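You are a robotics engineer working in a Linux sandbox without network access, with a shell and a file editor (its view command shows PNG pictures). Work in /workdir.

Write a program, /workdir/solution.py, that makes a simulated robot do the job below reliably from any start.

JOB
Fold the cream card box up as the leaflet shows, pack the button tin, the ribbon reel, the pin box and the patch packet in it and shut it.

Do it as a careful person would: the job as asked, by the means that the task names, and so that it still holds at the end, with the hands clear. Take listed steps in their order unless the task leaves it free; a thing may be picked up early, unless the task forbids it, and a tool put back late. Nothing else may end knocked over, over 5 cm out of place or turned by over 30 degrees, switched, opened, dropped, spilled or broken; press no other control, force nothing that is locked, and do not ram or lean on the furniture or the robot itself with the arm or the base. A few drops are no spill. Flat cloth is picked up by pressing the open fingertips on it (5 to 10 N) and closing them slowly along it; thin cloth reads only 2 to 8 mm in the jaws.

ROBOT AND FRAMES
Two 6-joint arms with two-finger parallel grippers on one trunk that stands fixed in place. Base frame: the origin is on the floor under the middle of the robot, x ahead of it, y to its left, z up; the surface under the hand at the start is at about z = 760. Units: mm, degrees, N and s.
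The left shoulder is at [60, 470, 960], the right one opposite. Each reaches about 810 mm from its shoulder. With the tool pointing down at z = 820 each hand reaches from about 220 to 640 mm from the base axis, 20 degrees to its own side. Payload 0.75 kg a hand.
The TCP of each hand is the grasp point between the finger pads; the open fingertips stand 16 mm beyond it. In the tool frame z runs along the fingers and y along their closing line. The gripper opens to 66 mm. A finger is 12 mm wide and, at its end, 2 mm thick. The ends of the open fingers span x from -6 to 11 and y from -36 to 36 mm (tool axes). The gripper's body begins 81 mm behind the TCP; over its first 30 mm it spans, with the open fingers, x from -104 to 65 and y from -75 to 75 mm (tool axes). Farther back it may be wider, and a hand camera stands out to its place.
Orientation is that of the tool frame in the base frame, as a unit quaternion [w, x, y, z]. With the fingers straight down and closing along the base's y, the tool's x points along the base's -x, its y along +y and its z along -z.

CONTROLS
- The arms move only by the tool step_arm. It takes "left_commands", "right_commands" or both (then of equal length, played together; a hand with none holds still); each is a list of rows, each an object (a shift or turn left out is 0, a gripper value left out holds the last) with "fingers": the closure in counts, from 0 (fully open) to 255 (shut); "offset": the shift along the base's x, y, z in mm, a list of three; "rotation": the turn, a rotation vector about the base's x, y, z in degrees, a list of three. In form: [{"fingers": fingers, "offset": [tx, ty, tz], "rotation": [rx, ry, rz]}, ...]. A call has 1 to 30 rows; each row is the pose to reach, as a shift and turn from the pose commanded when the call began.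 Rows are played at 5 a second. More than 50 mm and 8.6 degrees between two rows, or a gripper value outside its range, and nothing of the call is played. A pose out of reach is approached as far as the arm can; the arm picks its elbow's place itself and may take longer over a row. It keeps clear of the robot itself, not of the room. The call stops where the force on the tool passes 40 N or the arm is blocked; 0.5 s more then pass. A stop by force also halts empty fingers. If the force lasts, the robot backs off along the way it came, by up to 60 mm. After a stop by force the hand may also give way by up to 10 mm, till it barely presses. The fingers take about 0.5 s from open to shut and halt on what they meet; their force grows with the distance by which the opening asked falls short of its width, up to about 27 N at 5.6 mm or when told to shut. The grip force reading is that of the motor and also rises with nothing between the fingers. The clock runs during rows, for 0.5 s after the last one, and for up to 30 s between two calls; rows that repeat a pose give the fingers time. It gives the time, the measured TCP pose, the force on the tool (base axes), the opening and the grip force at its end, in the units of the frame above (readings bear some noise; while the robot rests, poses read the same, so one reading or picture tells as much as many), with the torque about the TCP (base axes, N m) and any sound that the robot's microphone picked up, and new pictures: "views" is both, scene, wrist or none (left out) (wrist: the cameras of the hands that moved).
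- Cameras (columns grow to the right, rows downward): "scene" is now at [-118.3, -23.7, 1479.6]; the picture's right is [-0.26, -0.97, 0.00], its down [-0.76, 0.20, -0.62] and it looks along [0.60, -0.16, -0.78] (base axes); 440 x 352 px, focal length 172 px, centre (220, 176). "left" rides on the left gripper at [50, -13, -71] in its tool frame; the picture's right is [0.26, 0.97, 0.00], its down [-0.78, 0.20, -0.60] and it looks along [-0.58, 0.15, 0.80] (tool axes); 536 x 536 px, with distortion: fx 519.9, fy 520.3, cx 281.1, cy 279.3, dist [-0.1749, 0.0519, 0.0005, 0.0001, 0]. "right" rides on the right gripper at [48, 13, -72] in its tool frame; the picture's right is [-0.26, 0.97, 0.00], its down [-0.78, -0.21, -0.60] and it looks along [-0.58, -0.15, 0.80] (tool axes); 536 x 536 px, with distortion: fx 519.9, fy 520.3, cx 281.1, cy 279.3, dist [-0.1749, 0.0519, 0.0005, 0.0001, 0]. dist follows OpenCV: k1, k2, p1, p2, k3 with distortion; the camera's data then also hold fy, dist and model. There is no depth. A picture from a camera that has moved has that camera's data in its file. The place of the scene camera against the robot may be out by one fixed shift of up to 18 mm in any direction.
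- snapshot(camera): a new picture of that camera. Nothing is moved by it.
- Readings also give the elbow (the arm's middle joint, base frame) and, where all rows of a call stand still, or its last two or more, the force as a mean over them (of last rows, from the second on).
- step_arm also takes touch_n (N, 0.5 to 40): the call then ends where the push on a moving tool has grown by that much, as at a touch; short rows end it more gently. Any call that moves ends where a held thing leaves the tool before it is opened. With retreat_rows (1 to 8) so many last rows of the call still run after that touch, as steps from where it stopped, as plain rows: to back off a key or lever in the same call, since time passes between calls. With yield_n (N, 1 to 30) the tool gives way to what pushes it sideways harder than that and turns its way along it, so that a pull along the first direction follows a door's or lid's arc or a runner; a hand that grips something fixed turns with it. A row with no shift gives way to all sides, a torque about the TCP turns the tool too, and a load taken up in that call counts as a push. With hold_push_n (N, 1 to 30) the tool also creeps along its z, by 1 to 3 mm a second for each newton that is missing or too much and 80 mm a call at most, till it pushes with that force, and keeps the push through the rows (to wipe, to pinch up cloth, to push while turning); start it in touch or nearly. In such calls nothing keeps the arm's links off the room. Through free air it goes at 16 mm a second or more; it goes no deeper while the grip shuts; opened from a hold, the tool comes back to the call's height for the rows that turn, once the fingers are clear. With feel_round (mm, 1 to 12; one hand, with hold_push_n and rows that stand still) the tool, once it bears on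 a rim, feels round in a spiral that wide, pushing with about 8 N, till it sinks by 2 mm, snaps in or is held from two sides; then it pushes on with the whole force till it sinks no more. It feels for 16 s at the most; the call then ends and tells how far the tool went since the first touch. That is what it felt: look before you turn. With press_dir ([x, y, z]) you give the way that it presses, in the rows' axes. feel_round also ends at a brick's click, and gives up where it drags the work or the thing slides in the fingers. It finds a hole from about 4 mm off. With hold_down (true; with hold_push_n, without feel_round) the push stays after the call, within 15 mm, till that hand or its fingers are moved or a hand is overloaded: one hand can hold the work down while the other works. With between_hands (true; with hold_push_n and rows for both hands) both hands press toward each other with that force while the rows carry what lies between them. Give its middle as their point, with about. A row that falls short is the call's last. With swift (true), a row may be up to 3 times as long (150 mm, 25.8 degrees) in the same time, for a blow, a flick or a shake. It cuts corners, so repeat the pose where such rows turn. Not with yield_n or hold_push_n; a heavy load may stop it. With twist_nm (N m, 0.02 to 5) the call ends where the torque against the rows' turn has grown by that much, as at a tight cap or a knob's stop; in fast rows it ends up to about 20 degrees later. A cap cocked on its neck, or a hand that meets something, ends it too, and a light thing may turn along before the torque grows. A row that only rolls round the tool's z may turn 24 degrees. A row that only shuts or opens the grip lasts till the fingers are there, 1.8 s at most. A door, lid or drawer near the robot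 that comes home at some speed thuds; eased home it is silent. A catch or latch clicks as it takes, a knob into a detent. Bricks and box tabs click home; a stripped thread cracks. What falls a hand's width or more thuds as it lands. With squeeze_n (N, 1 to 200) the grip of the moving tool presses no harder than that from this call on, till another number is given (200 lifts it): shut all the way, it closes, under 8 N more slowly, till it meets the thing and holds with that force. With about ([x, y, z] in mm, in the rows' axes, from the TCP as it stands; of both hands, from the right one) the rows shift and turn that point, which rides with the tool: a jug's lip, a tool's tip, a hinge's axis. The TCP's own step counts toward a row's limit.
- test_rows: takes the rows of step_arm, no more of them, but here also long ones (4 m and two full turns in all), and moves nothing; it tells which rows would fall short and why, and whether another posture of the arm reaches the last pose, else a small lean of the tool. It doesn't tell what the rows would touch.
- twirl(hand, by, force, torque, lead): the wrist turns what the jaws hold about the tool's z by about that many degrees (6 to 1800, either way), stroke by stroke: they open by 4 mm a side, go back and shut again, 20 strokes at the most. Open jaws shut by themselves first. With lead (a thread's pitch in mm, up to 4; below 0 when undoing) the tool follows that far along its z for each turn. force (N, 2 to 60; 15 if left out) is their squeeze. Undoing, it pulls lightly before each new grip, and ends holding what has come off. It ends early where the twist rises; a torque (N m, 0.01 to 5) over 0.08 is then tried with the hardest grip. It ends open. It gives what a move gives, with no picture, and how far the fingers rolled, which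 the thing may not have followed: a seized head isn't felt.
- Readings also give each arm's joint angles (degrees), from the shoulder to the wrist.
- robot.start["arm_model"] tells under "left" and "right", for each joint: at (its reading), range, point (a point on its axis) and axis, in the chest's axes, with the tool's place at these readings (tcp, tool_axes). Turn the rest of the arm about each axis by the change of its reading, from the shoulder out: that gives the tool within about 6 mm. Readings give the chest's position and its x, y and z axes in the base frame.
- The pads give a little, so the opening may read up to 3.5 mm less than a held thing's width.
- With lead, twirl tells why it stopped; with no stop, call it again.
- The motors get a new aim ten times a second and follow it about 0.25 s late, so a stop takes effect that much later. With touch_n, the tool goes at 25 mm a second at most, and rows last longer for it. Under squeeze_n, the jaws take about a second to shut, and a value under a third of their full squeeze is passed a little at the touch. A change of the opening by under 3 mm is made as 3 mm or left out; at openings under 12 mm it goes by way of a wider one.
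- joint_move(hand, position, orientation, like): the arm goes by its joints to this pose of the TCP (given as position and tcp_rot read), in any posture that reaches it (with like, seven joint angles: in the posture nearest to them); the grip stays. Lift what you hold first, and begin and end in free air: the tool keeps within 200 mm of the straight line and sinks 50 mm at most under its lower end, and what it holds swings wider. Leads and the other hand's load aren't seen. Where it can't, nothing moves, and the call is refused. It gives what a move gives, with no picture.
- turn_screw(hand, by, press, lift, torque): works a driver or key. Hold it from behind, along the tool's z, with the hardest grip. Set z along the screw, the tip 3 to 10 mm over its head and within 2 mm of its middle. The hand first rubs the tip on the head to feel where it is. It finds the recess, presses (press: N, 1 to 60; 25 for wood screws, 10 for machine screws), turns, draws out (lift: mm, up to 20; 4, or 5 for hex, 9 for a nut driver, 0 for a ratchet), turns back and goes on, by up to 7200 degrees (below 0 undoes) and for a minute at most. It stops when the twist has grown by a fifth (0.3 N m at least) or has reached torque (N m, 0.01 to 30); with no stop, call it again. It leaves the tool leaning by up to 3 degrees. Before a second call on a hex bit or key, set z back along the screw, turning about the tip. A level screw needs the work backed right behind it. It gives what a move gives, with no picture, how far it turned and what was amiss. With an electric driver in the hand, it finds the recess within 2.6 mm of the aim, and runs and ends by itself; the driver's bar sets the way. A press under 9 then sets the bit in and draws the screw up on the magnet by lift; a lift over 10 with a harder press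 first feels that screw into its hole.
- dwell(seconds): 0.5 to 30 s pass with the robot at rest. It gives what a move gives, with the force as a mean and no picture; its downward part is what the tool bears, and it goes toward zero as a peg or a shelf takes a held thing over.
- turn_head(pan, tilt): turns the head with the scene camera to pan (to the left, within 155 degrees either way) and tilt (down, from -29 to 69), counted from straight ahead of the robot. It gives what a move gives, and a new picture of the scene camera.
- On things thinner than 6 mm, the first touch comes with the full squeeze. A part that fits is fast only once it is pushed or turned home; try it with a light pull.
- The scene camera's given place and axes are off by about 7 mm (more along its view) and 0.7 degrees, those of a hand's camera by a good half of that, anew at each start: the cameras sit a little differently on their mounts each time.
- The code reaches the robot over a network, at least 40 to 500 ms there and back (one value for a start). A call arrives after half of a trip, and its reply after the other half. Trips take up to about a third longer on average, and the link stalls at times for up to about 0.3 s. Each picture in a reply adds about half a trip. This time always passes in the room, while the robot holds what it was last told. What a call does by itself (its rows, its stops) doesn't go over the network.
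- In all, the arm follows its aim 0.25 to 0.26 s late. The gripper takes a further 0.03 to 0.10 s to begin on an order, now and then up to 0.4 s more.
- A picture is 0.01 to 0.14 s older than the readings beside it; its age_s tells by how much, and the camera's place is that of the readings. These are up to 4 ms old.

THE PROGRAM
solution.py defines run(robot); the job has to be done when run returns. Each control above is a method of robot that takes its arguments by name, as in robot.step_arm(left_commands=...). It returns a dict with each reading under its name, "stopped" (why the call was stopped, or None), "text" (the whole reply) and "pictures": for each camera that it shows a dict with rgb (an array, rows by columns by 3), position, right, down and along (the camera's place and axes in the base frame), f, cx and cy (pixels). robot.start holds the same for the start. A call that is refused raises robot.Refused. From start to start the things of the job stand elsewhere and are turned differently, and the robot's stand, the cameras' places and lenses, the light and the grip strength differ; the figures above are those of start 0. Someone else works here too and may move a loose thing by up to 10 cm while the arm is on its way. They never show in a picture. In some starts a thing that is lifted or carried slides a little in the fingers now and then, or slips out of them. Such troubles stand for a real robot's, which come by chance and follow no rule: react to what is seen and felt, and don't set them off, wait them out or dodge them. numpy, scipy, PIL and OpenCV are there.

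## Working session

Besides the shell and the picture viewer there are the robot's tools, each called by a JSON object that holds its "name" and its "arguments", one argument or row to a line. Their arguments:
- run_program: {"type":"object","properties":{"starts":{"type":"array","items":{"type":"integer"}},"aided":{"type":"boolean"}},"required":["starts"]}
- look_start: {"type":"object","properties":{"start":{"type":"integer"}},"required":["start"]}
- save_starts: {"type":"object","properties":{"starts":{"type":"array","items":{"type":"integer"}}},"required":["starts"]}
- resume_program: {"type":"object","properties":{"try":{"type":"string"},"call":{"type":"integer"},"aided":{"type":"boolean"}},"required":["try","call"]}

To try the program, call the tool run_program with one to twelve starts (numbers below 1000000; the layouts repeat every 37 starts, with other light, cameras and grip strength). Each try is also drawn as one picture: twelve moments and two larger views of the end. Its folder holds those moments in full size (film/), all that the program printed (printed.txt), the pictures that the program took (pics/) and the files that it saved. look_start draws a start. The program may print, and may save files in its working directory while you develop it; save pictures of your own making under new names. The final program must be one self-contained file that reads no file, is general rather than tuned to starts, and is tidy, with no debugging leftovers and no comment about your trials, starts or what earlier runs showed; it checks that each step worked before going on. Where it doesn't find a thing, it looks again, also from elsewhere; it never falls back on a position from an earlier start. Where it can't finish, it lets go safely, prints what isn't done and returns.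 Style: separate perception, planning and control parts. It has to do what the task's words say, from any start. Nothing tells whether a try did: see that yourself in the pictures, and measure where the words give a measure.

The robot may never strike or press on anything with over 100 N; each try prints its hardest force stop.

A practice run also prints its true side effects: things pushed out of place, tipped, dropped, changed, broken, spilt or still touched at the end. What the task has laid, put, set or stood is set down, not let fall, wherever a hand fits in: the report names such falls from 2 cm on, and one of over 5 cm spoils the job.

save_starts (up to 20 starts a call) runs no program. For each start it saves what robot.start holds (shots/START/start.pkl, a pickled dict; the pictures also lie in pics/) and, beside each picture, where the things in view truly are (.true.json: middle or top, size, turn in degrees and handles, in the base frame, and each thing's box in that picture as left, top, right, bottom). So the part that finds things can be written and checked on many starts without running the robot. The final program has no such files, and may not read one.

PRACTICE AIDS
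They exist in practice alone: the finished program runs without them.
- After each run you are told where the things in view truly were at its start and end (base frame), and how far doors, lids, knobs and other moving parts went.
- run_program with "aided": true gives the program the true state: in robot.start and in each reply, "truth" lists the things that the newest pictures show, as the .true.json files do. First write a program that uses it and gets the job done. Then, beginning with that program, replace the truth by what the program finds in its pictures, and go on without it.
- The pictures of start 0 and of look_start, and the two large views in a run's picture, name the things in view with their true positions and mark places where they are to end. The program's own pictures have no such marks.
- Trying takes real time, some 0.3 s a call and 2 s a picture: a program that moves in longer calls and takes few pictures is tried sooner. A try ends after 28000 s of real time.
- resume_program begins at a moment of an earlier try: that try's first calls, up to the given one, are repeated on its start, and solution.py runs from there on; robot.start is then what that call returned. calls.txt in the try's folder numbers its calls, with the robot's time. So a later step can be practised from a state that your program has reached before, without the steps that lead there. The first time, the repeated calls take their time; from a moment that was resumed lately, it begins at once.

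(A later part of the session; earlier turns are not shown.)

```bash
cd /workdir; cat src/e_job.py
```

```text
# ======================================================================================
# The job
# ======================================================================================

class Job:
    """The steps of the job.  Each looks, plans, acts, and looks again to see that it worked."""

    def __init__(self, robot):
        self.link = Link(robot)
        self.room = Room()
        self.right, self.left = Hand(self.link, 'right', self.room), Hand(self.link, 'left', self.room)
        self.box = self.tray = self.things = None
        self.scene_fix = np.eye(4)  # what the scene camera's given pose is out by
        self.station_x = self.station = None  # where the box is worked on

    def steps(self):
        return [('find the box and the tray', self.find_work),
                ('fold the sides up', self.fold_sides),
                ('fold the ears in', self.fold_ears),
                ('crease the inner wall', self.crease_hem),
                ('crease the front wall', self.crease_front),
                ('tuck the front wall in', self.tuck_front),
                ('crease the flap and the wings', self.crease_lid),
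                ('raise the back wall and the lid', self.raise_lid),
                ('pack the things', self.pack),
                ('shut the box', self.shut)]

    # ---- looking

    def scene(self):
        view = View(self.link.picture('scene'))
        view.pose = self.scene_fix @ view.pose
        return view

    def survey(self, hand, x=0.0, y=0.0, panels=(), or_else=()):
        """Updates the box from the hand's camera, which looks at the place (x, y) of it and must see the panels.

        or_else lists other states that the box may be in.
        """
        tried, doubtful = [], [name for name in panels if self.box.doubt.get(name, 0) > 5]
        aslant = ((0, -15), (0, 25), 15) if hand is self.left else ()  # the box is far for the left arm
        for distance in (310, 380, 330, 420, 350, 400):
            options = viewpoints(hand.arm, self.room, self.box.point(x, y, 10), [distance], *aslant)
            options = [(T, q) for T, q in options if all(abs(q - old).max() > 35 for old in tried)] or options
            if not options:
                continue
            T, q = min(options, key=lambda option: np.linalg.norm(option[1] - hand.q)
                       + view_cost(self.box, option[0] @ hand.arm.mount(), doubtful))
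            tried.append(q)
            hand.travel(T, None if hand.gap == 0 and hand.opening() > 15 else OPEN, hold=1)
            view = hand.look()
            fit = max((find_box(view, box) for box in (self.box, *or_else)), key=Fit.merit)
            if fit.sound():
                unseen = [name for name in doubtful if not fit.shows(name)]
                self.box = fit.result()
                self.box.doubt.update(dict.fromkeys(unseen, 12.0))
                if not unseen:
                    return
        raise Unfinished('the box is not seen as it should be')

    def calibrate(self, hand, targets, box_known):
        """Learns how the hand truly lies from pictures of the blank."""
        views = []
        for count in (10, 7):
            for T in calibration_tour(hand.arm, self.room, self.box, targets, hand.q, count):
                hand.travel(T, OPEN, hold=2)
                views.append(hand.look())
            self.box, agreeing = calibrate_arm(hand.arm, views, self.box, box_known)
            if agreeing >= 7:
                hand.arm.calibrated = True
                return
        raise Unfinished('the %s hand\'s camera does not make out the blank' % hand.side)

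    def park(self, hand):
        side = 1 if hand.side == 'left' else -1
        T = pose(rot('z', -30 * side) @ DOWN, (340, 330 * side if side > 0 else -520, 1040))
        if apart(hand.aim(), T)[0] > 5:
            hand.travel(T, OPEN)

    def alone(self, hand):
        """The hand, once the other one is out of its way."""
        self.park(self.left if hand is self.right else self.right)
        return hand

    # ---- steps

    def find_work(self):
        view = View(self.link.reply['pictures']['scene'])
        blank, tray = find_blank(view), find_tray(view)
        if blank.agreement()[0] < 0.6 or tray is None:
            self.park(self.left)
            self.link.call('turn_head', pan=-15, tilt=52)
            view = self.scene()
            blank, tray = find_blank(view), find_tray(view)
        if blank.agreement()[0] < 0.5 or tray is None:
            raise Unfinished('they are not in sight')
        self.box = blank.box()
        self.room.leaflet_x = max(self.room.leaflet_x, self.box.pose[0, 3] + 155)
        self.park(self.left)
        self.calibrate(self.right, ((0, 60), (0, -40), (0, -170)), box_known=False)
        self.scene_fix = self.box.pose @ inv(blank.box().pose)
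        view.pose = self.scene_fix @ view.pose
        self.tray, places = find_tray(view) or tray
        self.things = {name: Thing(name, (*places[name], place_of(self.tray)[2])) for name in THINGS}

        # The table reaches at least as near as what lies on it, and the box's floor has to stay on the table.
        nearest = min(self.tray_corners()[:, 0].min(), self.box.point(-147, 146, 0)[0], self.box.point(-147, -146, 0)[0])
        self.station_x = float(np.clip(nearest + 110, 388, 410))

    def tray_corners(self):
        return apply(self.tray, [(x, y, 0) for x in (-95, 95) for y in (-95, 95)])

    def shift_box(self, x, y, yaw, within=8.0, look_at=(0, 0)):
        """Brings the box to a place, by a way that keeps off the leaflet and the tray."""
        for _ in range(4):
            here = place_of(self.box.pose)
            if np.hypot(*(here[:2] - (x, y))) < within and abs(here[2] - yaw) < within / 3:
                return
            corner = (min(x, here[0]), min(y, here[1]), yaw)
            side, path = plan_shift(self.right.arm, self.box, [corner, (x, y, yaw)])
            if drag(self.right, path):
                self.box.pose = on_table(x, y, yaw)
                self.box.expect(side, max(84.0, self.box.angles[side]), 4.0)
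            self.survey(self.right, *look_at)
        raise Unfinished('the box does not go where it is drawn')

    def crease(self, name, goal, enough, look_at, strokes=8):
        """Bends a crease toward the goal, stroke by stroke, until it stays at enough, or near it and gives no more."""
        self.survey(self.right, *look_at)
        start = -np.inf
        for _ in range(strokes):
            angle = self.box.angles[name]
            if angle >= enough or enough - 6 < angle < start + 2:
                return
            if self.station is not None:
                self.shift_box(*self.station, within=16, look_at=look_at)
            start = max(0.0, self.box.angles[name])
            crease = plan_crease(self.right.arm, self.box, name)
            reached = bend(self.right, crease, start, goal, crease.depth(start))
            self.box.expect(name, max(start, rest_angle(reached)), 15.0)
            for far in beyond(name)[1:]:
                if 'ear' in far and reached > 125:  # the flat wall beside it may have pressed it back
                    self.box.expect(far, -18 if reached > 155 else self.box.angles[far], 12.0)
            self.survey(self.right, *look_at, panels=[name])
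        if self.box.angles[name] < enough - 8:
            raise Unfinished('the %s springs back' % name.rstrip('+-'))

    def fold_sides(self):
        self.crease('side-', 162, 76, (-50, 20))
        self.station = (self.station_x, min(-245.0, self.tray_corners()[:, 1].min() - 230), 0.0)
        self.shift_box(*self.station, look_at=(0, 60))
        self.park(self.right)
        self.calibrate(self.left, ((0, 90), (0, 170)), box_known=True)
        self.park(self.left)
        self.crease('side+', 162, 76, (50, 20))

    def fold_ears(self):
        for sx, sy in ((1, -1), (1, 1), (-1, 1), (-1, -1)):
            name, side = signed('front ear' if sy > 0 else 'back ear', sx), signed('side', sx)
            for _ in range(3):
                self.shift_box(*self.station, within=20)
                sweep_ear(self.right, plan_ear(self.right.arm, self.box, sx, sy))
                self.box.expect(name, 72, 14.0)
                self.box.expect(side, min(self.box.angles[side], 74), 6.0)
                self.survey(self.right, 40 * sx, 50 * sy, panels=[name])
                if self.box.angles[name] > 62:
                    break
            else:
                raise Unfinished('an ear springs back')

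    def crease_hem(self):
        self.crease('inner', 165, 82, (0, 110))

    def crease_front(self):
        self.room.height = 125.0
        self.crease('front', 84, 32, (0, 80), strokes=4)

    def tuck_front(self):
        self.station = (self.station_x, min(-238.0, self.tray_corners()[:, 1].min() - 105), 0.0)
        for _ in range(3):
            if self.box.angles['front'] < 30:
                self.crease_front()
            self.shift_box(*self.station, look_at=(0, 60))
            for sx in (1, -1):
                if self.box.angles[signed('side', sx)] < 80:  # a pinch stands it up again
                    drag(self.right, plan_shift(self.right.arm, self.box, [place_of(self.box.pose)], [sx])[1])
                    self.box.expect(signed('side', sx), 84, 6.0)
                    self.survey(self.right, 0, 60)
            inward, tuck = -self.box.pose[:3, 1], plan_tuck(self.box)
            lift, lay = plan_wall(self.left.arm, self.box, [T for T, _ in tuck[::3]])
            anchor = tip_pose(self.box.facing(np.eye(3)), self.box.point(30, -30, CARD))
            self.right.travel(self.right.over(anchor), OPEN)
            self.right.stand(anchor, 20)
            raise_wall(self.left, lift, lay, inward)
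            self.right.rise()
            swing_down(self.right, tuck)
            clicked = press_top(self.left, plan_press(self.left.arm, self.box, tuck[-1][0], self.left.q),
                                self.right, inward)
            self.park(self.left)
            sprung = self.box.but({'side+': 82, 'side-': 82, 'front ear+': 80, 'front ear-': 80, 'inner': 80}, 6.0)
            sprung.expect('front', 40, 15.0)
            self.box = self.box.but(TUCKED) if clicked else sprung
            self.survey(self.right, 0, 40, or_else=[sprung] if clicked else [])
            if self.box.angles['front'] > 78:
                return
        raise Unfinished('its tabs do not stay in their slots')

    def crease_lid(self):
        self.room.height = 88.0
        self.crease('flap', 104, 45, (0, -270))
        self.crease('wing+', 176, 94, (40, -230))
        self.crease('wing-', 176, 94, (-40, -230))

    def pinch_back_ears(self):
        """Takes the back ears out of the back wall's way."""
        for sx in (1, -1):
            name = signed('back ear', sx)
            for _ in range(3):
                if self.box.angles[name] < 86:
                    pinch_corner(self.right, plan_corner(self.right.arm, self.box, sx))
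                    self.box.expect(name, 90, 7.0)
                    self.survey(self.right, 30 * sx, -110, panels=[name])

    def raise_lid(self):
        self.station = (self.station_x, min(-215.0, self.tray_corners()[:, 1].min() - 110), -4.0)
        for _ in range(3):
            self.shift_box(*self.station)
            self.survey(self.alone(self.left), -30, 30)
            if grip_card(self.left, plan_anchor(self.left.arm, self.box, 35)[-1], 90):
                self.left.press(17)
                self.room.fence_y = self.box.pose[1, 3] - 20
                self.survey(self.right, 0, -130)
                self.pinch_back_ears()
                path = plan_raise(self.right.arm, self.box)
                if grip_card(self.right, path[0]):
                    self.right.follow(path[1:-2], 10, hold=8)
                    self.right.follow(path[-2:], 10)
                    self.box.expect('back', 22, 10.0)
                    self.box.expect('lid', 4, 5.5)
                    self.box.expect('flap', self.box.angles['flap'], 5.0)
                let_go(self.right)
            let_go(self.left, 90)
            self.room.height, self.room.fence_y = 160.0, np.inf
            self.survey(self.alone(self.right), 0, -60, panels=['back'])
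            if self.box.closure() > 19:
                return
        raise Unfinished('the lid does not stay up')

    def note_things(self, view):
        """Updates the things that show in a picture, and gives their names."""
        seen = [thing for thing in (find_thing(view, name) for name in THINGS) if thing]
        self.things.update({thing.name: thing for thing in seen})
        return [thing.name for thing in seen]

    def likely_places(self, name):
        """Where to look for a thing: its last place, where the scene camera sees its colour, and round about."""
        last = self.things[name].place[:2]
        yield from (last, last)
        self.park(self.alone(self.right))
        yield from colour_peaks(self.scene(), name, (430, -80), 400)
        yield from [self.box.point(0, y, 0)[:2] for y in (0, 140, -140)] + [self.tray[:2, 3]]
        yield from [last + 110 * heading(angle) for angle in range(0, 360, 60)]

    def locate(self, name):
        tried = []
        for place in self.likely_places(name):
            hand = self.left if place[1] > 60 else self.right
            options = viewpoints(hand.arm, self.room, np.r_[place, SHELF], (280, 340), pitches=(20, 35))
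            options = [(T, q) for T, q in options if all(abs(q - old).max() > 50 for old in tried)] or options
            if options:
                T, q = min(options, key=lambda option: np.linalg.norm(option[1] - hand.q))
                tried = [q]
                self.alone(hand).travel(T, OPEN, hold=1)
                if name in self.note_things(hand.look()):
                    return
        raise Unfinished('the %s is nowhere to be seen' % name)

    def packed(self, name):
        x, y, _ = apply(inv(self.box.pose), self.things[name].outline()).T
        return abs(x).max() < 82 and y.min() > -84 and y.max() < 68

    def obstacles(self, name):
        """Points that the fingers must keep off while they handle a thing."""
        edge = np.linspace(-92, 92, 30)
        rim = [point for t in edge for s in (-92, 92) for point in ((t, s, 12), (s, t, 12))]
        others = [thing.outline() for other, thing in self.things.items() if other != name]
        return np.vstack([self.box.rim(), apply(self.tray, rim)] + others)

    def plan_move(self, name):
        """The hand, hold and place for a thing: into the box, or else to where the right hand reaches it."""
        thing, obstacles = self.things[name], self.obstacles(name)
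        others = [other for other in self.things.values() if other is not thing]
        plan = plan_packing(self.right.arm, self.box, thing, others, obstacles)
        if plan:
            return (self.right, *plan)
        for hand in (self.left, self.right):
            plan = plan_relay(hand.arm, self.right.arm, thing, obstacles, self.station_x - 70)
            if plan:
                return (hand, *plan)
        raise Unfinished('no hand gets hold of the %s' % name)

    def move_thing(self, name):
        hand, hold, laid = self.plan_move(name)
        planned = self.things[name]
        over = above(hold.on(planned), hold.LIFT)
        self.alone(hand).travel(next(T for T in (over @ shift(30, 0, 0), over) if hand.arm.ease(T) > 0), OPEN, hold=2)
        if name not in self.note_things(hand.look()):
            return
        thing = self.things[name]
        thing.place[2] = planned.place[2] + (0 if thing.round else wrap(thing.place[2] - planned.place[2], 180))
        if thing.size == planned.size and max(apart(thing.pose(), planned.pose())) < 14 and take(hand, hold, thing):
            self.things[name] = laid
            if not put(hand, hold, laid):
                self.things[name] = thing
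                put(hand, hold, thing)
                hand.follow([], gap=hold.narrow, hold=3)
        if hand.arm.ease(hand.over(hand.aim())) > 0:
            hand.follow([hand.over(hand.aim())], 18)

    def pack(self):
        for _ in range(16):
            loose = [name for name in THINGS if not self.packed(name)]
            if not loose:
                self.survey(self.alone(self.right))
                for name in set(THINGS) - set(self.note_things(self.right.look())):
                    self.locate(name)
                if all(self.packed(name) for name in THINGS):
                    return
                continue
            name = min(loose, key=lambda other: np.hypot(*(self.things[other].place[:2] - SHOULDER['right'][:2])))
            self.locate(name)
            if not self.packed(name):
                self.move_thing(name)
                if self.packed(name):
                    self.locate(name)
                    self.survey(self.alone(self.right))
        raise Unfinished('they do not all stay in the box')

    def swing_lid(self):
        """The left hand holds the box down while the right one brings the lid over, till the wings go in."""
        left, right = self.left, self.right
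        self.shift_box(*self.station, within=10)
        self.survey(self.alone(left), -30, 30)
        anchor = plan_anchor(left.arm, self.box, 53)[-1]
        left.travel(above(anchor, 45), 0.0)
        left.servo([above(anchor, 7)], 6, tries=2)
        left.follow([anchor], 2)
        left.press(15)
        self.room.fence_y = self.box.pose[1, 3] - 20
        self.survey(right, 0, -130)
        self.room.fence_y = np.inf
        (start, gap), back = behind(self.box, self.box.closure(), 12), -42 * self.box.pose[:3, 1]
        right.travel(shift(*back + (0, 0, 150)) @ start, gap)
        right.follow([shift(*back + (0, 0, 20)) @ start, start], 10)
        right.follow([behind(self.box, angle) for angle in np.linspace(self.box.closure() + 5, 130, 13)], 8)
        left.follow([above(anchor, 10)], 2)
        let_go(left, 90)
        right.servo([behind(self.box, angle) for angle in (137, 144, 151, 158)], 6, tries=1)
        right.follow([brace(self.box, 158, wide=True)], 5, squeeze_n=27)

    def lead_flap(self, held, depth):
        """The left hand bends the flap, and the right one lowers the lid.  Tells whether the flap has gone in.

        The flap's spring is what keeps the box shut, so it is bent no farther than it takes to pass the front wall.
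        """
        left, right, inward = self.left, self.right, -held.pose[:3, 1]
        right.servo([brace(held, 158)], 2, within=0.8, limit=15)
        self.box = self.box.but({'back': 89.5})
        self.box.expect('lid', 68, 5.5)
        self.box.expect('flap', self.box.angles['flap'], 6.0)
        self.survey(left, -20, 50)
        path = plan_flap(left.arm, self.box, depth)
        left.travel(drawn_back(path[0], 60), 0.0)
        left.servo(path[:1], 8, within=1.5, tries=2)
        left.servo(path[1:-1], 3, within=1.5, limit=14, tries=2, push=4 * inward)
        right.servo([], limit=15)
        left.servo(path[-1:], 2, within=1.0, limit=16, push=4 * inward)
        for closure in (162, 166, 171):
            right.servo([brace(held, closure)], 2, within=1.0, limit=17, tries=4)
            left.servo([], within=1.0, limit=14, tries=1 if closure < 170 else 0, push=4 * inward)
        left.ease_off()
        left.relax()
        left.follow([shift(*-25 * inward + (0, 0, 12)) @ left.aim()], 4)
        let_go(left)
        right.relax()

        outside = self.box.but({'back': 88.0}).but({'lid': 83.0, 'flap': 55.0}, 5.5)
        self.box = outside.but({'flap': 91.0})
        self.survey(left, -20, 50, or_else=[outside])
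        return self.box.angles['flap'] > 75

    def leave_lid(self, held):
        """The right hand draws off to the rear, out of the way of a lid that might spring up."""
        inward = -held.pose[:3, 1]
        clear, gap = brace(held, 160, wide=True)
        self.right.follow([(clear, gap)], 3)
        self.room.height = 225.0
        self.right.follow([shift(*30 * inward + (0, 0, 35)) @ clear, shift(*110 * inward + (0, 0, 90)) @ clear], 10)
        self.right.rise()

    def survey_lid(self, panels=()):
        """Sees whether the lid has stayed down or sprung up."""
        sprung = self.box.but({'back': 55.0, 'lid': 55.0, 'flap': 60.0}, 12.0)
        self.box = self.box.but({'back': 88.0, 'flap': 90.0})
        self.box.expect('lid', 89, 5.5)
        self.survey(self.alone(self.right), 0, 30, panels, or_else=[sprung])

    def press_lid(self):
        T, gap = across(self.box, 0, (40, 54), (88, 54))
        self.room.height = 110.0
        self.right.travel(self.right.over(T), gap)
        self.right.servo([above(T, 8)], 8, tries=1)
        self.right.servo([T], 2, limit=10, tries=2)
        self.right.relax()
        self.right.rise()

    def shut(self):
        self.swing_lid()
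        held = Box(self.box.pose)  # as the right hand has seen it
        for depth in (6, 9, 6, 12):
            if self.lead_flap(held, depth):
                break
        self.leave_lid(held)
        self.survey_lid()
        for _ in range(3):
            if self.box.closure() > 155:
                self.press_lid()
                self.survey_lid(['lid'])
                if self.box.closure() > 174:
                    return
        raise Unfinished('the lid does not stay down')

    def finish(self):
        """Lets go of whatever a hand holds or presses on, and takes both hands clear."""
        for move, hand in itertools.product((release, self.park), (self.right, self.left)):
            try:
                move(hand)
            except (Unfinished, self.link.robot.Refused) as reason:
                print('The %s hand stays where it is: %s.' % (hand.side, reason))


def run(robot):
    job = Job(robot)
    steps = job.steps()
    try:
        while steps:
            steps[0][1]()
            steps.pop(0)
    except (Unfinished, robot.Refused) as reason:
        print('Not done: %s (%s).' % ('; '.join(text for text, _ in steps), reason))
    finally:
        job.finish()
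```

```bash
cd /workdir; cat src/d_control.py
```

```text
# ======================================================================================
# Control
# ======================================================================================

class Link:
    """The robot, and its newest reply."""

    def __init__(self, robot):
        self.robot = robot
        self.reply = robot.start
        self.clicks = 0
        self.hands = []

    def call(self, control, **arguments):
        reply = getattr(self.robot, control)(**arguments)
        if 'left_position' in reply:
            self.reply = reply
        self.clicks += sum(line.count('click') for line in re.findall('heard.*', reply['text']))
        return reply

    def picture(self, camera):
        return self.call('snapshot', camera=camera)['pictures'][camera]


class Hand:
    """Moves one soft arm along true poses: its orders allow for sag, friction and the push that is wanted."""

    def __init__(self, link, side, room):
        self.link, self.side, self.room, self.arm = link, side, room, Arm(side)
        self.q = self.joints()  # what the arm is meant to be at
        self.gap = OPEN
        self.push = np.zeros(3)
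        self.slack = np.zeros(6)  # at which end of its friction each joint stands
        self.bias = np.zeros(6)
        self.ordered = forward(side, self.q - SAG * weight_torques(joint_frames(side, self.q)))
        self.in_step = False  # whether the robot's commanded pose is known to be self.ordered
        link.hands.append(self)

    def reading(self, name):
        return self.link.reply[self.side + '_' + name]

    def read_pose(self):
        w, x, y, z = self.reading('tcp_rot')
        return pose(Rotation.from_quat((x, y, z, w)).as_matrix(), self.reading('position'))

    def joints(self):
        return inverse(self.side, self.read_pose())

    def now(self):
        return self.arm.tool(self.joints())

    def aim(self):
        return self.arm.tool(self.q)

    def opening(self):
        return self.reading('finger_gap')

    def force(self):
        return np.array(self.link.reply.get(self.side + '_mean force', self.reading('wrist_force')))

    def error(self):
        return apply(self.now(), TIP) - apply(self.aim(), TIP)

    def order(self, q):
        """The pose to command so that the joints come to q and the fingertips push with self.push."""
        chain = joint_frames(self.side, q)
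        weight, load = weight_torques(chain), torques(chain, apply(chain[-1], TIP), self.push)
        loaded = 1.7 * np.clip(load / 4, -1, 1)
        self.slack = np.clip(self.slack + 5 * (q - self.q) + np.clip(0.15 * load, -0.4, 0.4),
                             np.maximum(loaded, 0) - 1, np.minimum(loaded, 0) + 1)
        self.q = q
        friction = np.array([0.18, 0.2 + 0.085 * abs(weight[1]), 0.33, 0.2, 0.23, 0.15])
        return forward(self.side, q - SAG * weight + COMPLIANCE * load + self.slack * friction + self.bias)

    def row(self, T, gap):
        return {'offset': (T[:3, 3] - self.ordered[:3, 3]).tolist(),
                'rotation': rotvec(T[:3, :3] @ self.ordered[:3, :3].T).tolist(),
                'fingers': float(np.clip((65.9 - gap) / 0.2595, 0, 255)) if gap > 0 else 255.0}

    def send(self, orders, **options):
        """Plays (pose, gap) orders, while another hand keeps up its push.  Tells whether they ran to their end."""
        while orders:
            distance, angle = apart(self.ordered, orders[0][0])
            steps = int(max(distance / 45, angle / 8)) + 1
            orders = [(blend(self.ordered, orders[0][0], k / steps), orders[0][1]) for k in range(1, steps)] + orders
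            played = {self: orders[:30]}
            played.update({other: [(other.order(other.q), other.gap)] * len(played[self])
                           for other in self.link.hands if other is not self and other.push.any()})
            reply = self.link.call('step_arm', **options, **{
                hand.side + '_commands': [hand.row(*order) for order in rows] for hand, rows in played.items()})
            done = len(played[self])
            if 'out of reach' in reply['text']:
                self.in_step = False
            for hand, rows in played.items():
                hand.ordered = rows[-1][0]
            if reply['stopped']:  # a stop sets the commanded pose of both hands to the measured one
                for hand in self.link.hands:
                    hand.ordered, hand.in_step = hand.read_pose(), False
            if reply['stopped'] and 'held thing left' not in reply['stopped']:
                for hand in self.link.hands:
                    hand.q, hand.push, hand.slack, hand.bias = hand.joints(), np.zeros(3), np.zeros(6), np.zeros(6)
                return False
            if reply['stopped']:
                done = int(re.search(r'row (\d+)', reply['stopped']).group(1)) - 1
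            orders = orders[done:]
        return True

    def follow(self, path, speed=6.0, gap=None, hold=0, push=(0, 0, 0), **options):
        """Goes along poses, or (pose, gap) pairs, at speed mm a row, and stays for hold more rows."""
        if gap is not None:
            self.gap = gap
        waypoints, start = [], self.aim()
        for item in path:
            T, end_gap = item if isinstance(item, tuple) else (item, self.gap)
            distance, angle = apart(start, T)
            steps = int(max(distance / speed, angle / min(7.0, 0.6 * speed))) + 1
            waypoints += [(self.arm.joints(blend(start, T, t)), self.gap + t * (end_gap - self.gap))
                          for t in np.arange(1, steps + 1) / steps]
            start, self.gap = T, end_gap
        if any(q is None for q, _ in waypoints):
            raise Unfinished('a pose is out of the %s hand\'s reach' % self.side)
        waypoints += [(waypoints[-1][0] if waypoints else self.q, self.gap)] * hold
        orders = []
        for q, row_gap in waypoints:
            self.push = self.push + np.clip(np.asarray(push, float) - self.push, -3, (3, 3, 6))
            orders.append((self.order(q), row_gap))
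        return self.send(orders, **options)

    def travel(self, T, gap=None, hold=0):
        """A free move along a line in joint space, kept from dipping and from swinging out to the leaflet."""
        start, end = self.q, self.arm.joints(T)
        if end is None:
            raise Unfinished('a pose is out of the %s hand\'s reach' % self.side)
        floor = min(self.aim()[2, 3], T[2, 3])
        allowed = max(self.room.overreach(self.aim()), self.room.overreach(T))
        path, previous = [self.aim()], self.aim()
        for t in np.linspace(0, 1, int(abs(end - start).max() / 2) + 2)[1:]:
            plain = self.arm.tool(start + t * (end - start))
            raised = shift(min(0.0, allowed - self.room.overreach(plain)), 0, max(0.0, floor - plain[2, 3])) @ plain
            here = raised if self.arm.joints(raised) is not None else plain
            distance, angle = apart(path[-1], here)
            if distance > 34 or angle > 6.9:
                path.append(previous)
            previous = here
        if not self.follow(path[1:] + [T], 35, gap, hold):
            raise Unfinished('the %s hand met something on its way' % self.side)
        self.get_in_step()

    def get_in_step(self):
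        """After a stop the commanded pose is uncertain; in free air it can be set anew."""
        if not self.in_step or np.linalg.norm(self.error()) > 10:
            T = self.order(self.q)
            x, y, z, w = Rotation.from_matrix(T[:3, :3]).as_quat().tolist()
            self.link.call('joint_move', hand=self.side, position=T[:3, 3].tolist(), orientation=[w, x, y, z],
                           like=self.reading('joint angles'))
            self.ordered, self.in_step = T, True

    def servo(self, path, speed=3.0, within=1.2, tries=3, limit=28.0, gap=None, hold=0, **options):
        """Follows a path, then leans into what error is left.  Tells whether the hand got there."""
        self.follow(path, speed, gap, hold, **options)
        for _ in range(tries):
            error = np.linalg.norm(self.error())
            if error < within or np.linalg.norm(self.force()) > limit:
                break
            self.bias = self.bias + (self.q - self.joints()) * min(1.0, 5 / error)
            self.follow([], hold=1, **options)
        return np.linalg.norm(self.error()) < 2 * within

    def relax(self):
        """Takes the leaning back."""
        orders, steps = [], int(abs(self.bias).max() / 0.4) + 1
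        if self.bias.any():
            for self.bias in np.linspace(self.bias, np.zeros(6), steps + 1)[1:]:
                orders.append((self.order(self.q), self.gap))
        self.send(orders)

    def trimmed(self, force):
        """The push to ask for next, so that the hand comes to press down with this force."""
        return np.array([*self.push[:2], np.clip(self.push[2] - 0.6 * (force - self.force()[2]), -force - 15, 0)])

    def press(self, force, within=3.0, aside=(0, 0)):
        push = (*aside, min(self.push[2], -0.7 * force))
        for _ in range(5):
            self.follow([], hold=max(2, int(abs(push[2] - self.push[2]) / 3) + 1), push=push)
            if abs(self.force()[2] - force) < within:
                break
            push = self.trimmed(force)

    def ease_off(self, force=0.0):
        self.follow([], hold=int(np.ceil(max(abs(self.push[:2]).max() / 3, (-self.push[2] - force) / 6, 0))),
                    push=(0, 0, -force))

    def stand(self, T, force, gap=OPEN):
        """Sets the fingertips down from above at the pose T, and presses."""
        self.servo([(above(T, 7), gap)], 10, within=1.0, tries=2)
        self.follow([T], 2)
        self.press(force)

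    def over(self, T):
        """The pose straight above T at which the fingertips are clear."""
        return above(T, max(0.0, TABLE + self.room.height - apply(T, TIP)[2]))

    def rise(self):
        """Lets the push go and draws the hand straight up."""
        self.ease_off(min(12.0, -self.push[2]))
        self.follow([above(self.aim(), 7)], 3)
        self.bias = np.zeros(6)
        self.follow([self.over(self.aim())], 18)
        self.get_in_step()

    def look(self):
        picture = self.link.picture(self.side)
        view = View(picture, self.now() @ self.arm.mount())
        view.joints = self.joints()
        view.mask_fingers(self.arm.mount(), self.opening(), 7 if self.arm.calibrated else 32)
        return view


def catch_edge(hand, crease, start, depth, tilt):
    """Closes the outer finger on the panel's edge.  Gives how much farther in than planned the inner one stands."""
    gap = crease.gap(start, depth, tilt)
    hand.follow([(crease.at(tilt, gap + 2, depth), gap + 2)], 1.5, push=hand.push)
    hand.follow([crease.at(tilt, gap, depth)], 5, gap=0, hold=4, push=hand.push, squeeze_n=9)
    return hand.opening() - gap + 1


def bend(hand, crease, start, goal, depth):
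    """One stroke.  Gives the angle that the panel got to; less than planned where it slipped off the finger."""
    tilt, force = -2.8 if start < 12 else 0.0, 23 if depth < 16 else 19
    hand.travel(hand.over(crease.at(0, OPEN, depth - crease.detour)), OPEN)
    if crease.detour:
        hand.follow([crease.at(tilt, OPEN, depth - crease.detour, 8)], 10)
    for tries_left in (2, 1, 0):
        hand.stand(crease.at(tilt, OPEN, depth), force)
        surplus = catch_edge(hand, crease, start, depth, tilt) if start < 32 else 0.0
        nearest, farthest = crease.footing if start < 8 else (-np.inf, np.inf)
        if nearest < depth + surplus < farthest or not tries_left:
            break
        hand.ease_off()
        hand.follow([], gap=OPEN, hold=2)
        if surplus < -10:  # the outer fingertip has slid over the edge
            depth, tilt = depth - 2, tilt - 1.2
        else:
            depth += np.clip(np.clip(depth + surplus, nearest + 2, farthest - 2) - depth - surplus, -4, 4)

    surplus = float(np.clip(surplus, -6, 4))
    gap = crease.gap(start, depth, tilt)
    rows = crease.stroke(start, goal, depth + surplus)
    if start < 12:
        rows = [(start, t, gap + surplus) for t in (-2, -0.5, 1.5)] + rows

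    reached = start
    for part in np.array_split(rows, (len(rows) + 3) // 4) if rows else []:
        riding = start < 32 and part[0][0] - part[0][1] < 38
        path = [(crease.at(t, g - 1, depth), g - (5 if riding else 1)) for _, t, g in part]
        angle, tilt, gap = part[-1]
        ran = hand.follow(path, 6 if riding else 8, path[0][1] if riding else None,
                          push=hand.trimmed(force if angle < 140 else force + 4), squeeze_n=9 if riding else 25)
        if not ran or (riding and hand.opening() < gap - 7):
            break
        reached = angle

    hand.ease_off(8)  # opening the tilted jaws drives the inner fingertip down
    gap = min(OPEN, hand.opening() + 6)
    hand.follow([(crease.at(tilt, gap, depth), gap)], 2, hand.opening(), push=hand.push)
    hand.follow([(crease.at(t, OPEN, depth), OPEN) for t in (min(tilt, 25), 0)], 5, push=hand.push)
    hand.rise()
    return reached


def sweep_ear(hand, rows):
    hand.travel(hand.over(rows[0][0]), OPEN)
    hand.stand(rows[0][0], 23)
    if all(hand.follow([row], 7, push=hand.trimmed(23), squeeze_n=12) for row in rows[1:9]):
        hand.follow([rows[9][0]], gap=0, hold=3, push=hand.push)
        hand.follow(rows[7:3:-1], 4, gap=12, push=(0, 0, -14))
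    hand.follow([], gap=62.0, hold=2)
    hand.rise()


def drag(hand, path):
    """Takes the box by a wall and draws it over the table.  Tells whether the jaws held the card."""
    hand.travel(hand.over(path[0]), 34.0)
    hand.follow(path[:1], 9)
    hand.follow([], gap=0, hold=6, squeeze_n=25)
    held = hand.reading('grasp_force') > 10 and hand.opening() < 8
    if held:
        hand.servo(path[1:], 7, within=2.0, tries=2)
        hand.relax()
    hand.follow([], gap=34.0, hold=3)
    hand.rise()
    return held


def raise_wall(hand, lift, lay, inward):
    """Stands the front wall up and lays the inner wall over the ears, as far as it goes with ease."""
    hand.travel(drawn_back(lift[0][0], 95), OPEN)
    hand.servo(lift[:1], 10, within=2.0, tries=1)
    hand.servo(lift[1:], 4, within=2.0, limit=14, push=3 * inward)
    for step in lay:
        hand.servo([step], within=2.0, limit=14, tries=2, squeeze_n=16)
        if hand.force()[2] > 16 or hand.reading('grasp_force') > 8:
            break


def swing_down(hand, path):
    hand.follow([(hand.over(path[0][0]), path[0][1])], 15)
    hand.servo(path[:1], 8, tries=2)
    for step in path[1:]:
        hand.servo([step], within=2.5, limit=24, tries=2, squeeze_n=20)


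def press_top(presser, press, holder, inward):
    """Presses on the top of the front wall while the other hand's jaws work the tabs over their slots.

    Tells whether they were heard to click.
    """
    clicks = presser.link.clicks
    presser.relax()
    presser.follow([drawn_back(presser.aim(), 70)], 8)
    presser.travel(press[0], 0.0)
    presser.servo(press[1:2], 5, tries=2)
    presser.follow(press[2:], 2)
    for force in (26, 29, 31, 33, 34):
        holder.follow([], gap=13.0, hold=2)
        if presser.link.clicks >= clicks + 2:
            break
        presser.press(force, within=2.0, aside=0.4 * force * inward[:2])
        holder.follow([], gap=0.0, hold=5, squeeze_n=20)
    holder.follow([], gap=34.0, hold=2)
    holder.relax()
    holder.rise()
    presser.rise()
    return presser.link.clicks > clicks


def pinch_corner(hand, rows):
    hand.travel(hand.over(rows[0][0]), OPEN)
    hand.servo(rows[:1], 10, within=2.0, tries=1)
    hand.follow(rows[1:4], 5, squeeze_n=25)
    hand.follow(rows[4:], 3, hold=3)
    hand.follow(rows[3:0:-1], 6)
    hand.rise()


def grip_card(hand, T, approach=70):
    """Comes along the fingers to a wall or flap and shuts the jaws on it.  Tells whether they hold card."""
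    hand.travel(drawn_back(T, approach), 36.0)
    hand.servo([T], 8, within=1.5, tries=2)
    hand.follow([], gap=0.0, hold=6, squeeze_n=27)
    return hand.reading('grasp_force') > 10 and hand.opening() < 8


def let_go(hand, length=70):
    """Takes the push back, opens the jaws and draws them off along the fingers."""
    hand.ease_off()
    hand.relax()
    hand.follow([], gap=36.0 if hand.reading('grasp_force') > 5 and hand.opening() > 1 else None, hold=3)
    hand.follow([drawn_back(hand.aim(), length)], 10)
    hand.get_in_step()


def lower(hand, T):
    """Goes straight down to a pose, stage by stage.  Tells whether the way was free."""
    for height in (46, 26, 6):
        if hand.aim()[2, 3] > T[2, 3] + height:
            hand.follow([above(T, height)], 7)
            if hand.error()[2] > 12:
                return False
    hand.servo([], within=1.0, tries=2, limit=14)
    hand.follow([T], 2, hold=1)
    return hand.error()[2] < 12


def holding(hand, hold):
    return abs(hand.opening() - hold.width + 1) < 5 and hand.reading('grasp_force') > 3


def take(hand, hold, thing):
    """Grips a thing from above and lifts it.  Tells whether it came along."""
    T = hold.on(thing)
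    hand.servo([(above(T, 50), hold.wide)], 10, tries=1)
    if lower(hand, T):
        hand.follow([], gap=0.0, hold=8, squeeze_n=14)
    if not holding(hand, hold):
        hand.follow([], gap=hold.wide, hold=3)
    hand.relax()
    hand.follow([above(T, 8)], 3)
    hand.follow([above(T, hold.LIFT)], 10)
    return hand.gap == 0 and holding(hand, hold)


def put(hand, hold, thing):
    """Carries a held thing to its place and sets it down.  Tells whether the hand is rid of it."""
    T = hold.on(thing)
    hand.travel(above(T, hold.LIFT))
    hand.servo([], within=1.5, tries=2)
    if holding(hand, hold) and (lower(hand, T) or not holding(hand, hold)):
        hand.follow([above(T, -1.5)], 2, hold=1)
        hand.follow([], gap=hold.narrow, hold=3)
        hand.follow([above(T, 26)], 5)
    hand.relax()
    hand.follow([above(T, hold.LIFT)], 10)
    return hand.gap > 0 or not holding(hand, hold)


def release(hand):
    """Takes the push back, sets down what the jaws carry, loosens them and rises."""
    hand.ease_off()
    hand.relax()
    if hand.gap == 0 and hand.opening() > 15:
        lower(hand, above(hand.aim(), SHELF + 5 - apply(hand.aim(), TIP)[2]))
    if hand.reading('grasp_force') > 3 and hand.opening() > 1:
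        hand.follow([], gap=min(OPEN, hand.opening() + 12), hold=3)
    hand.rise()
```

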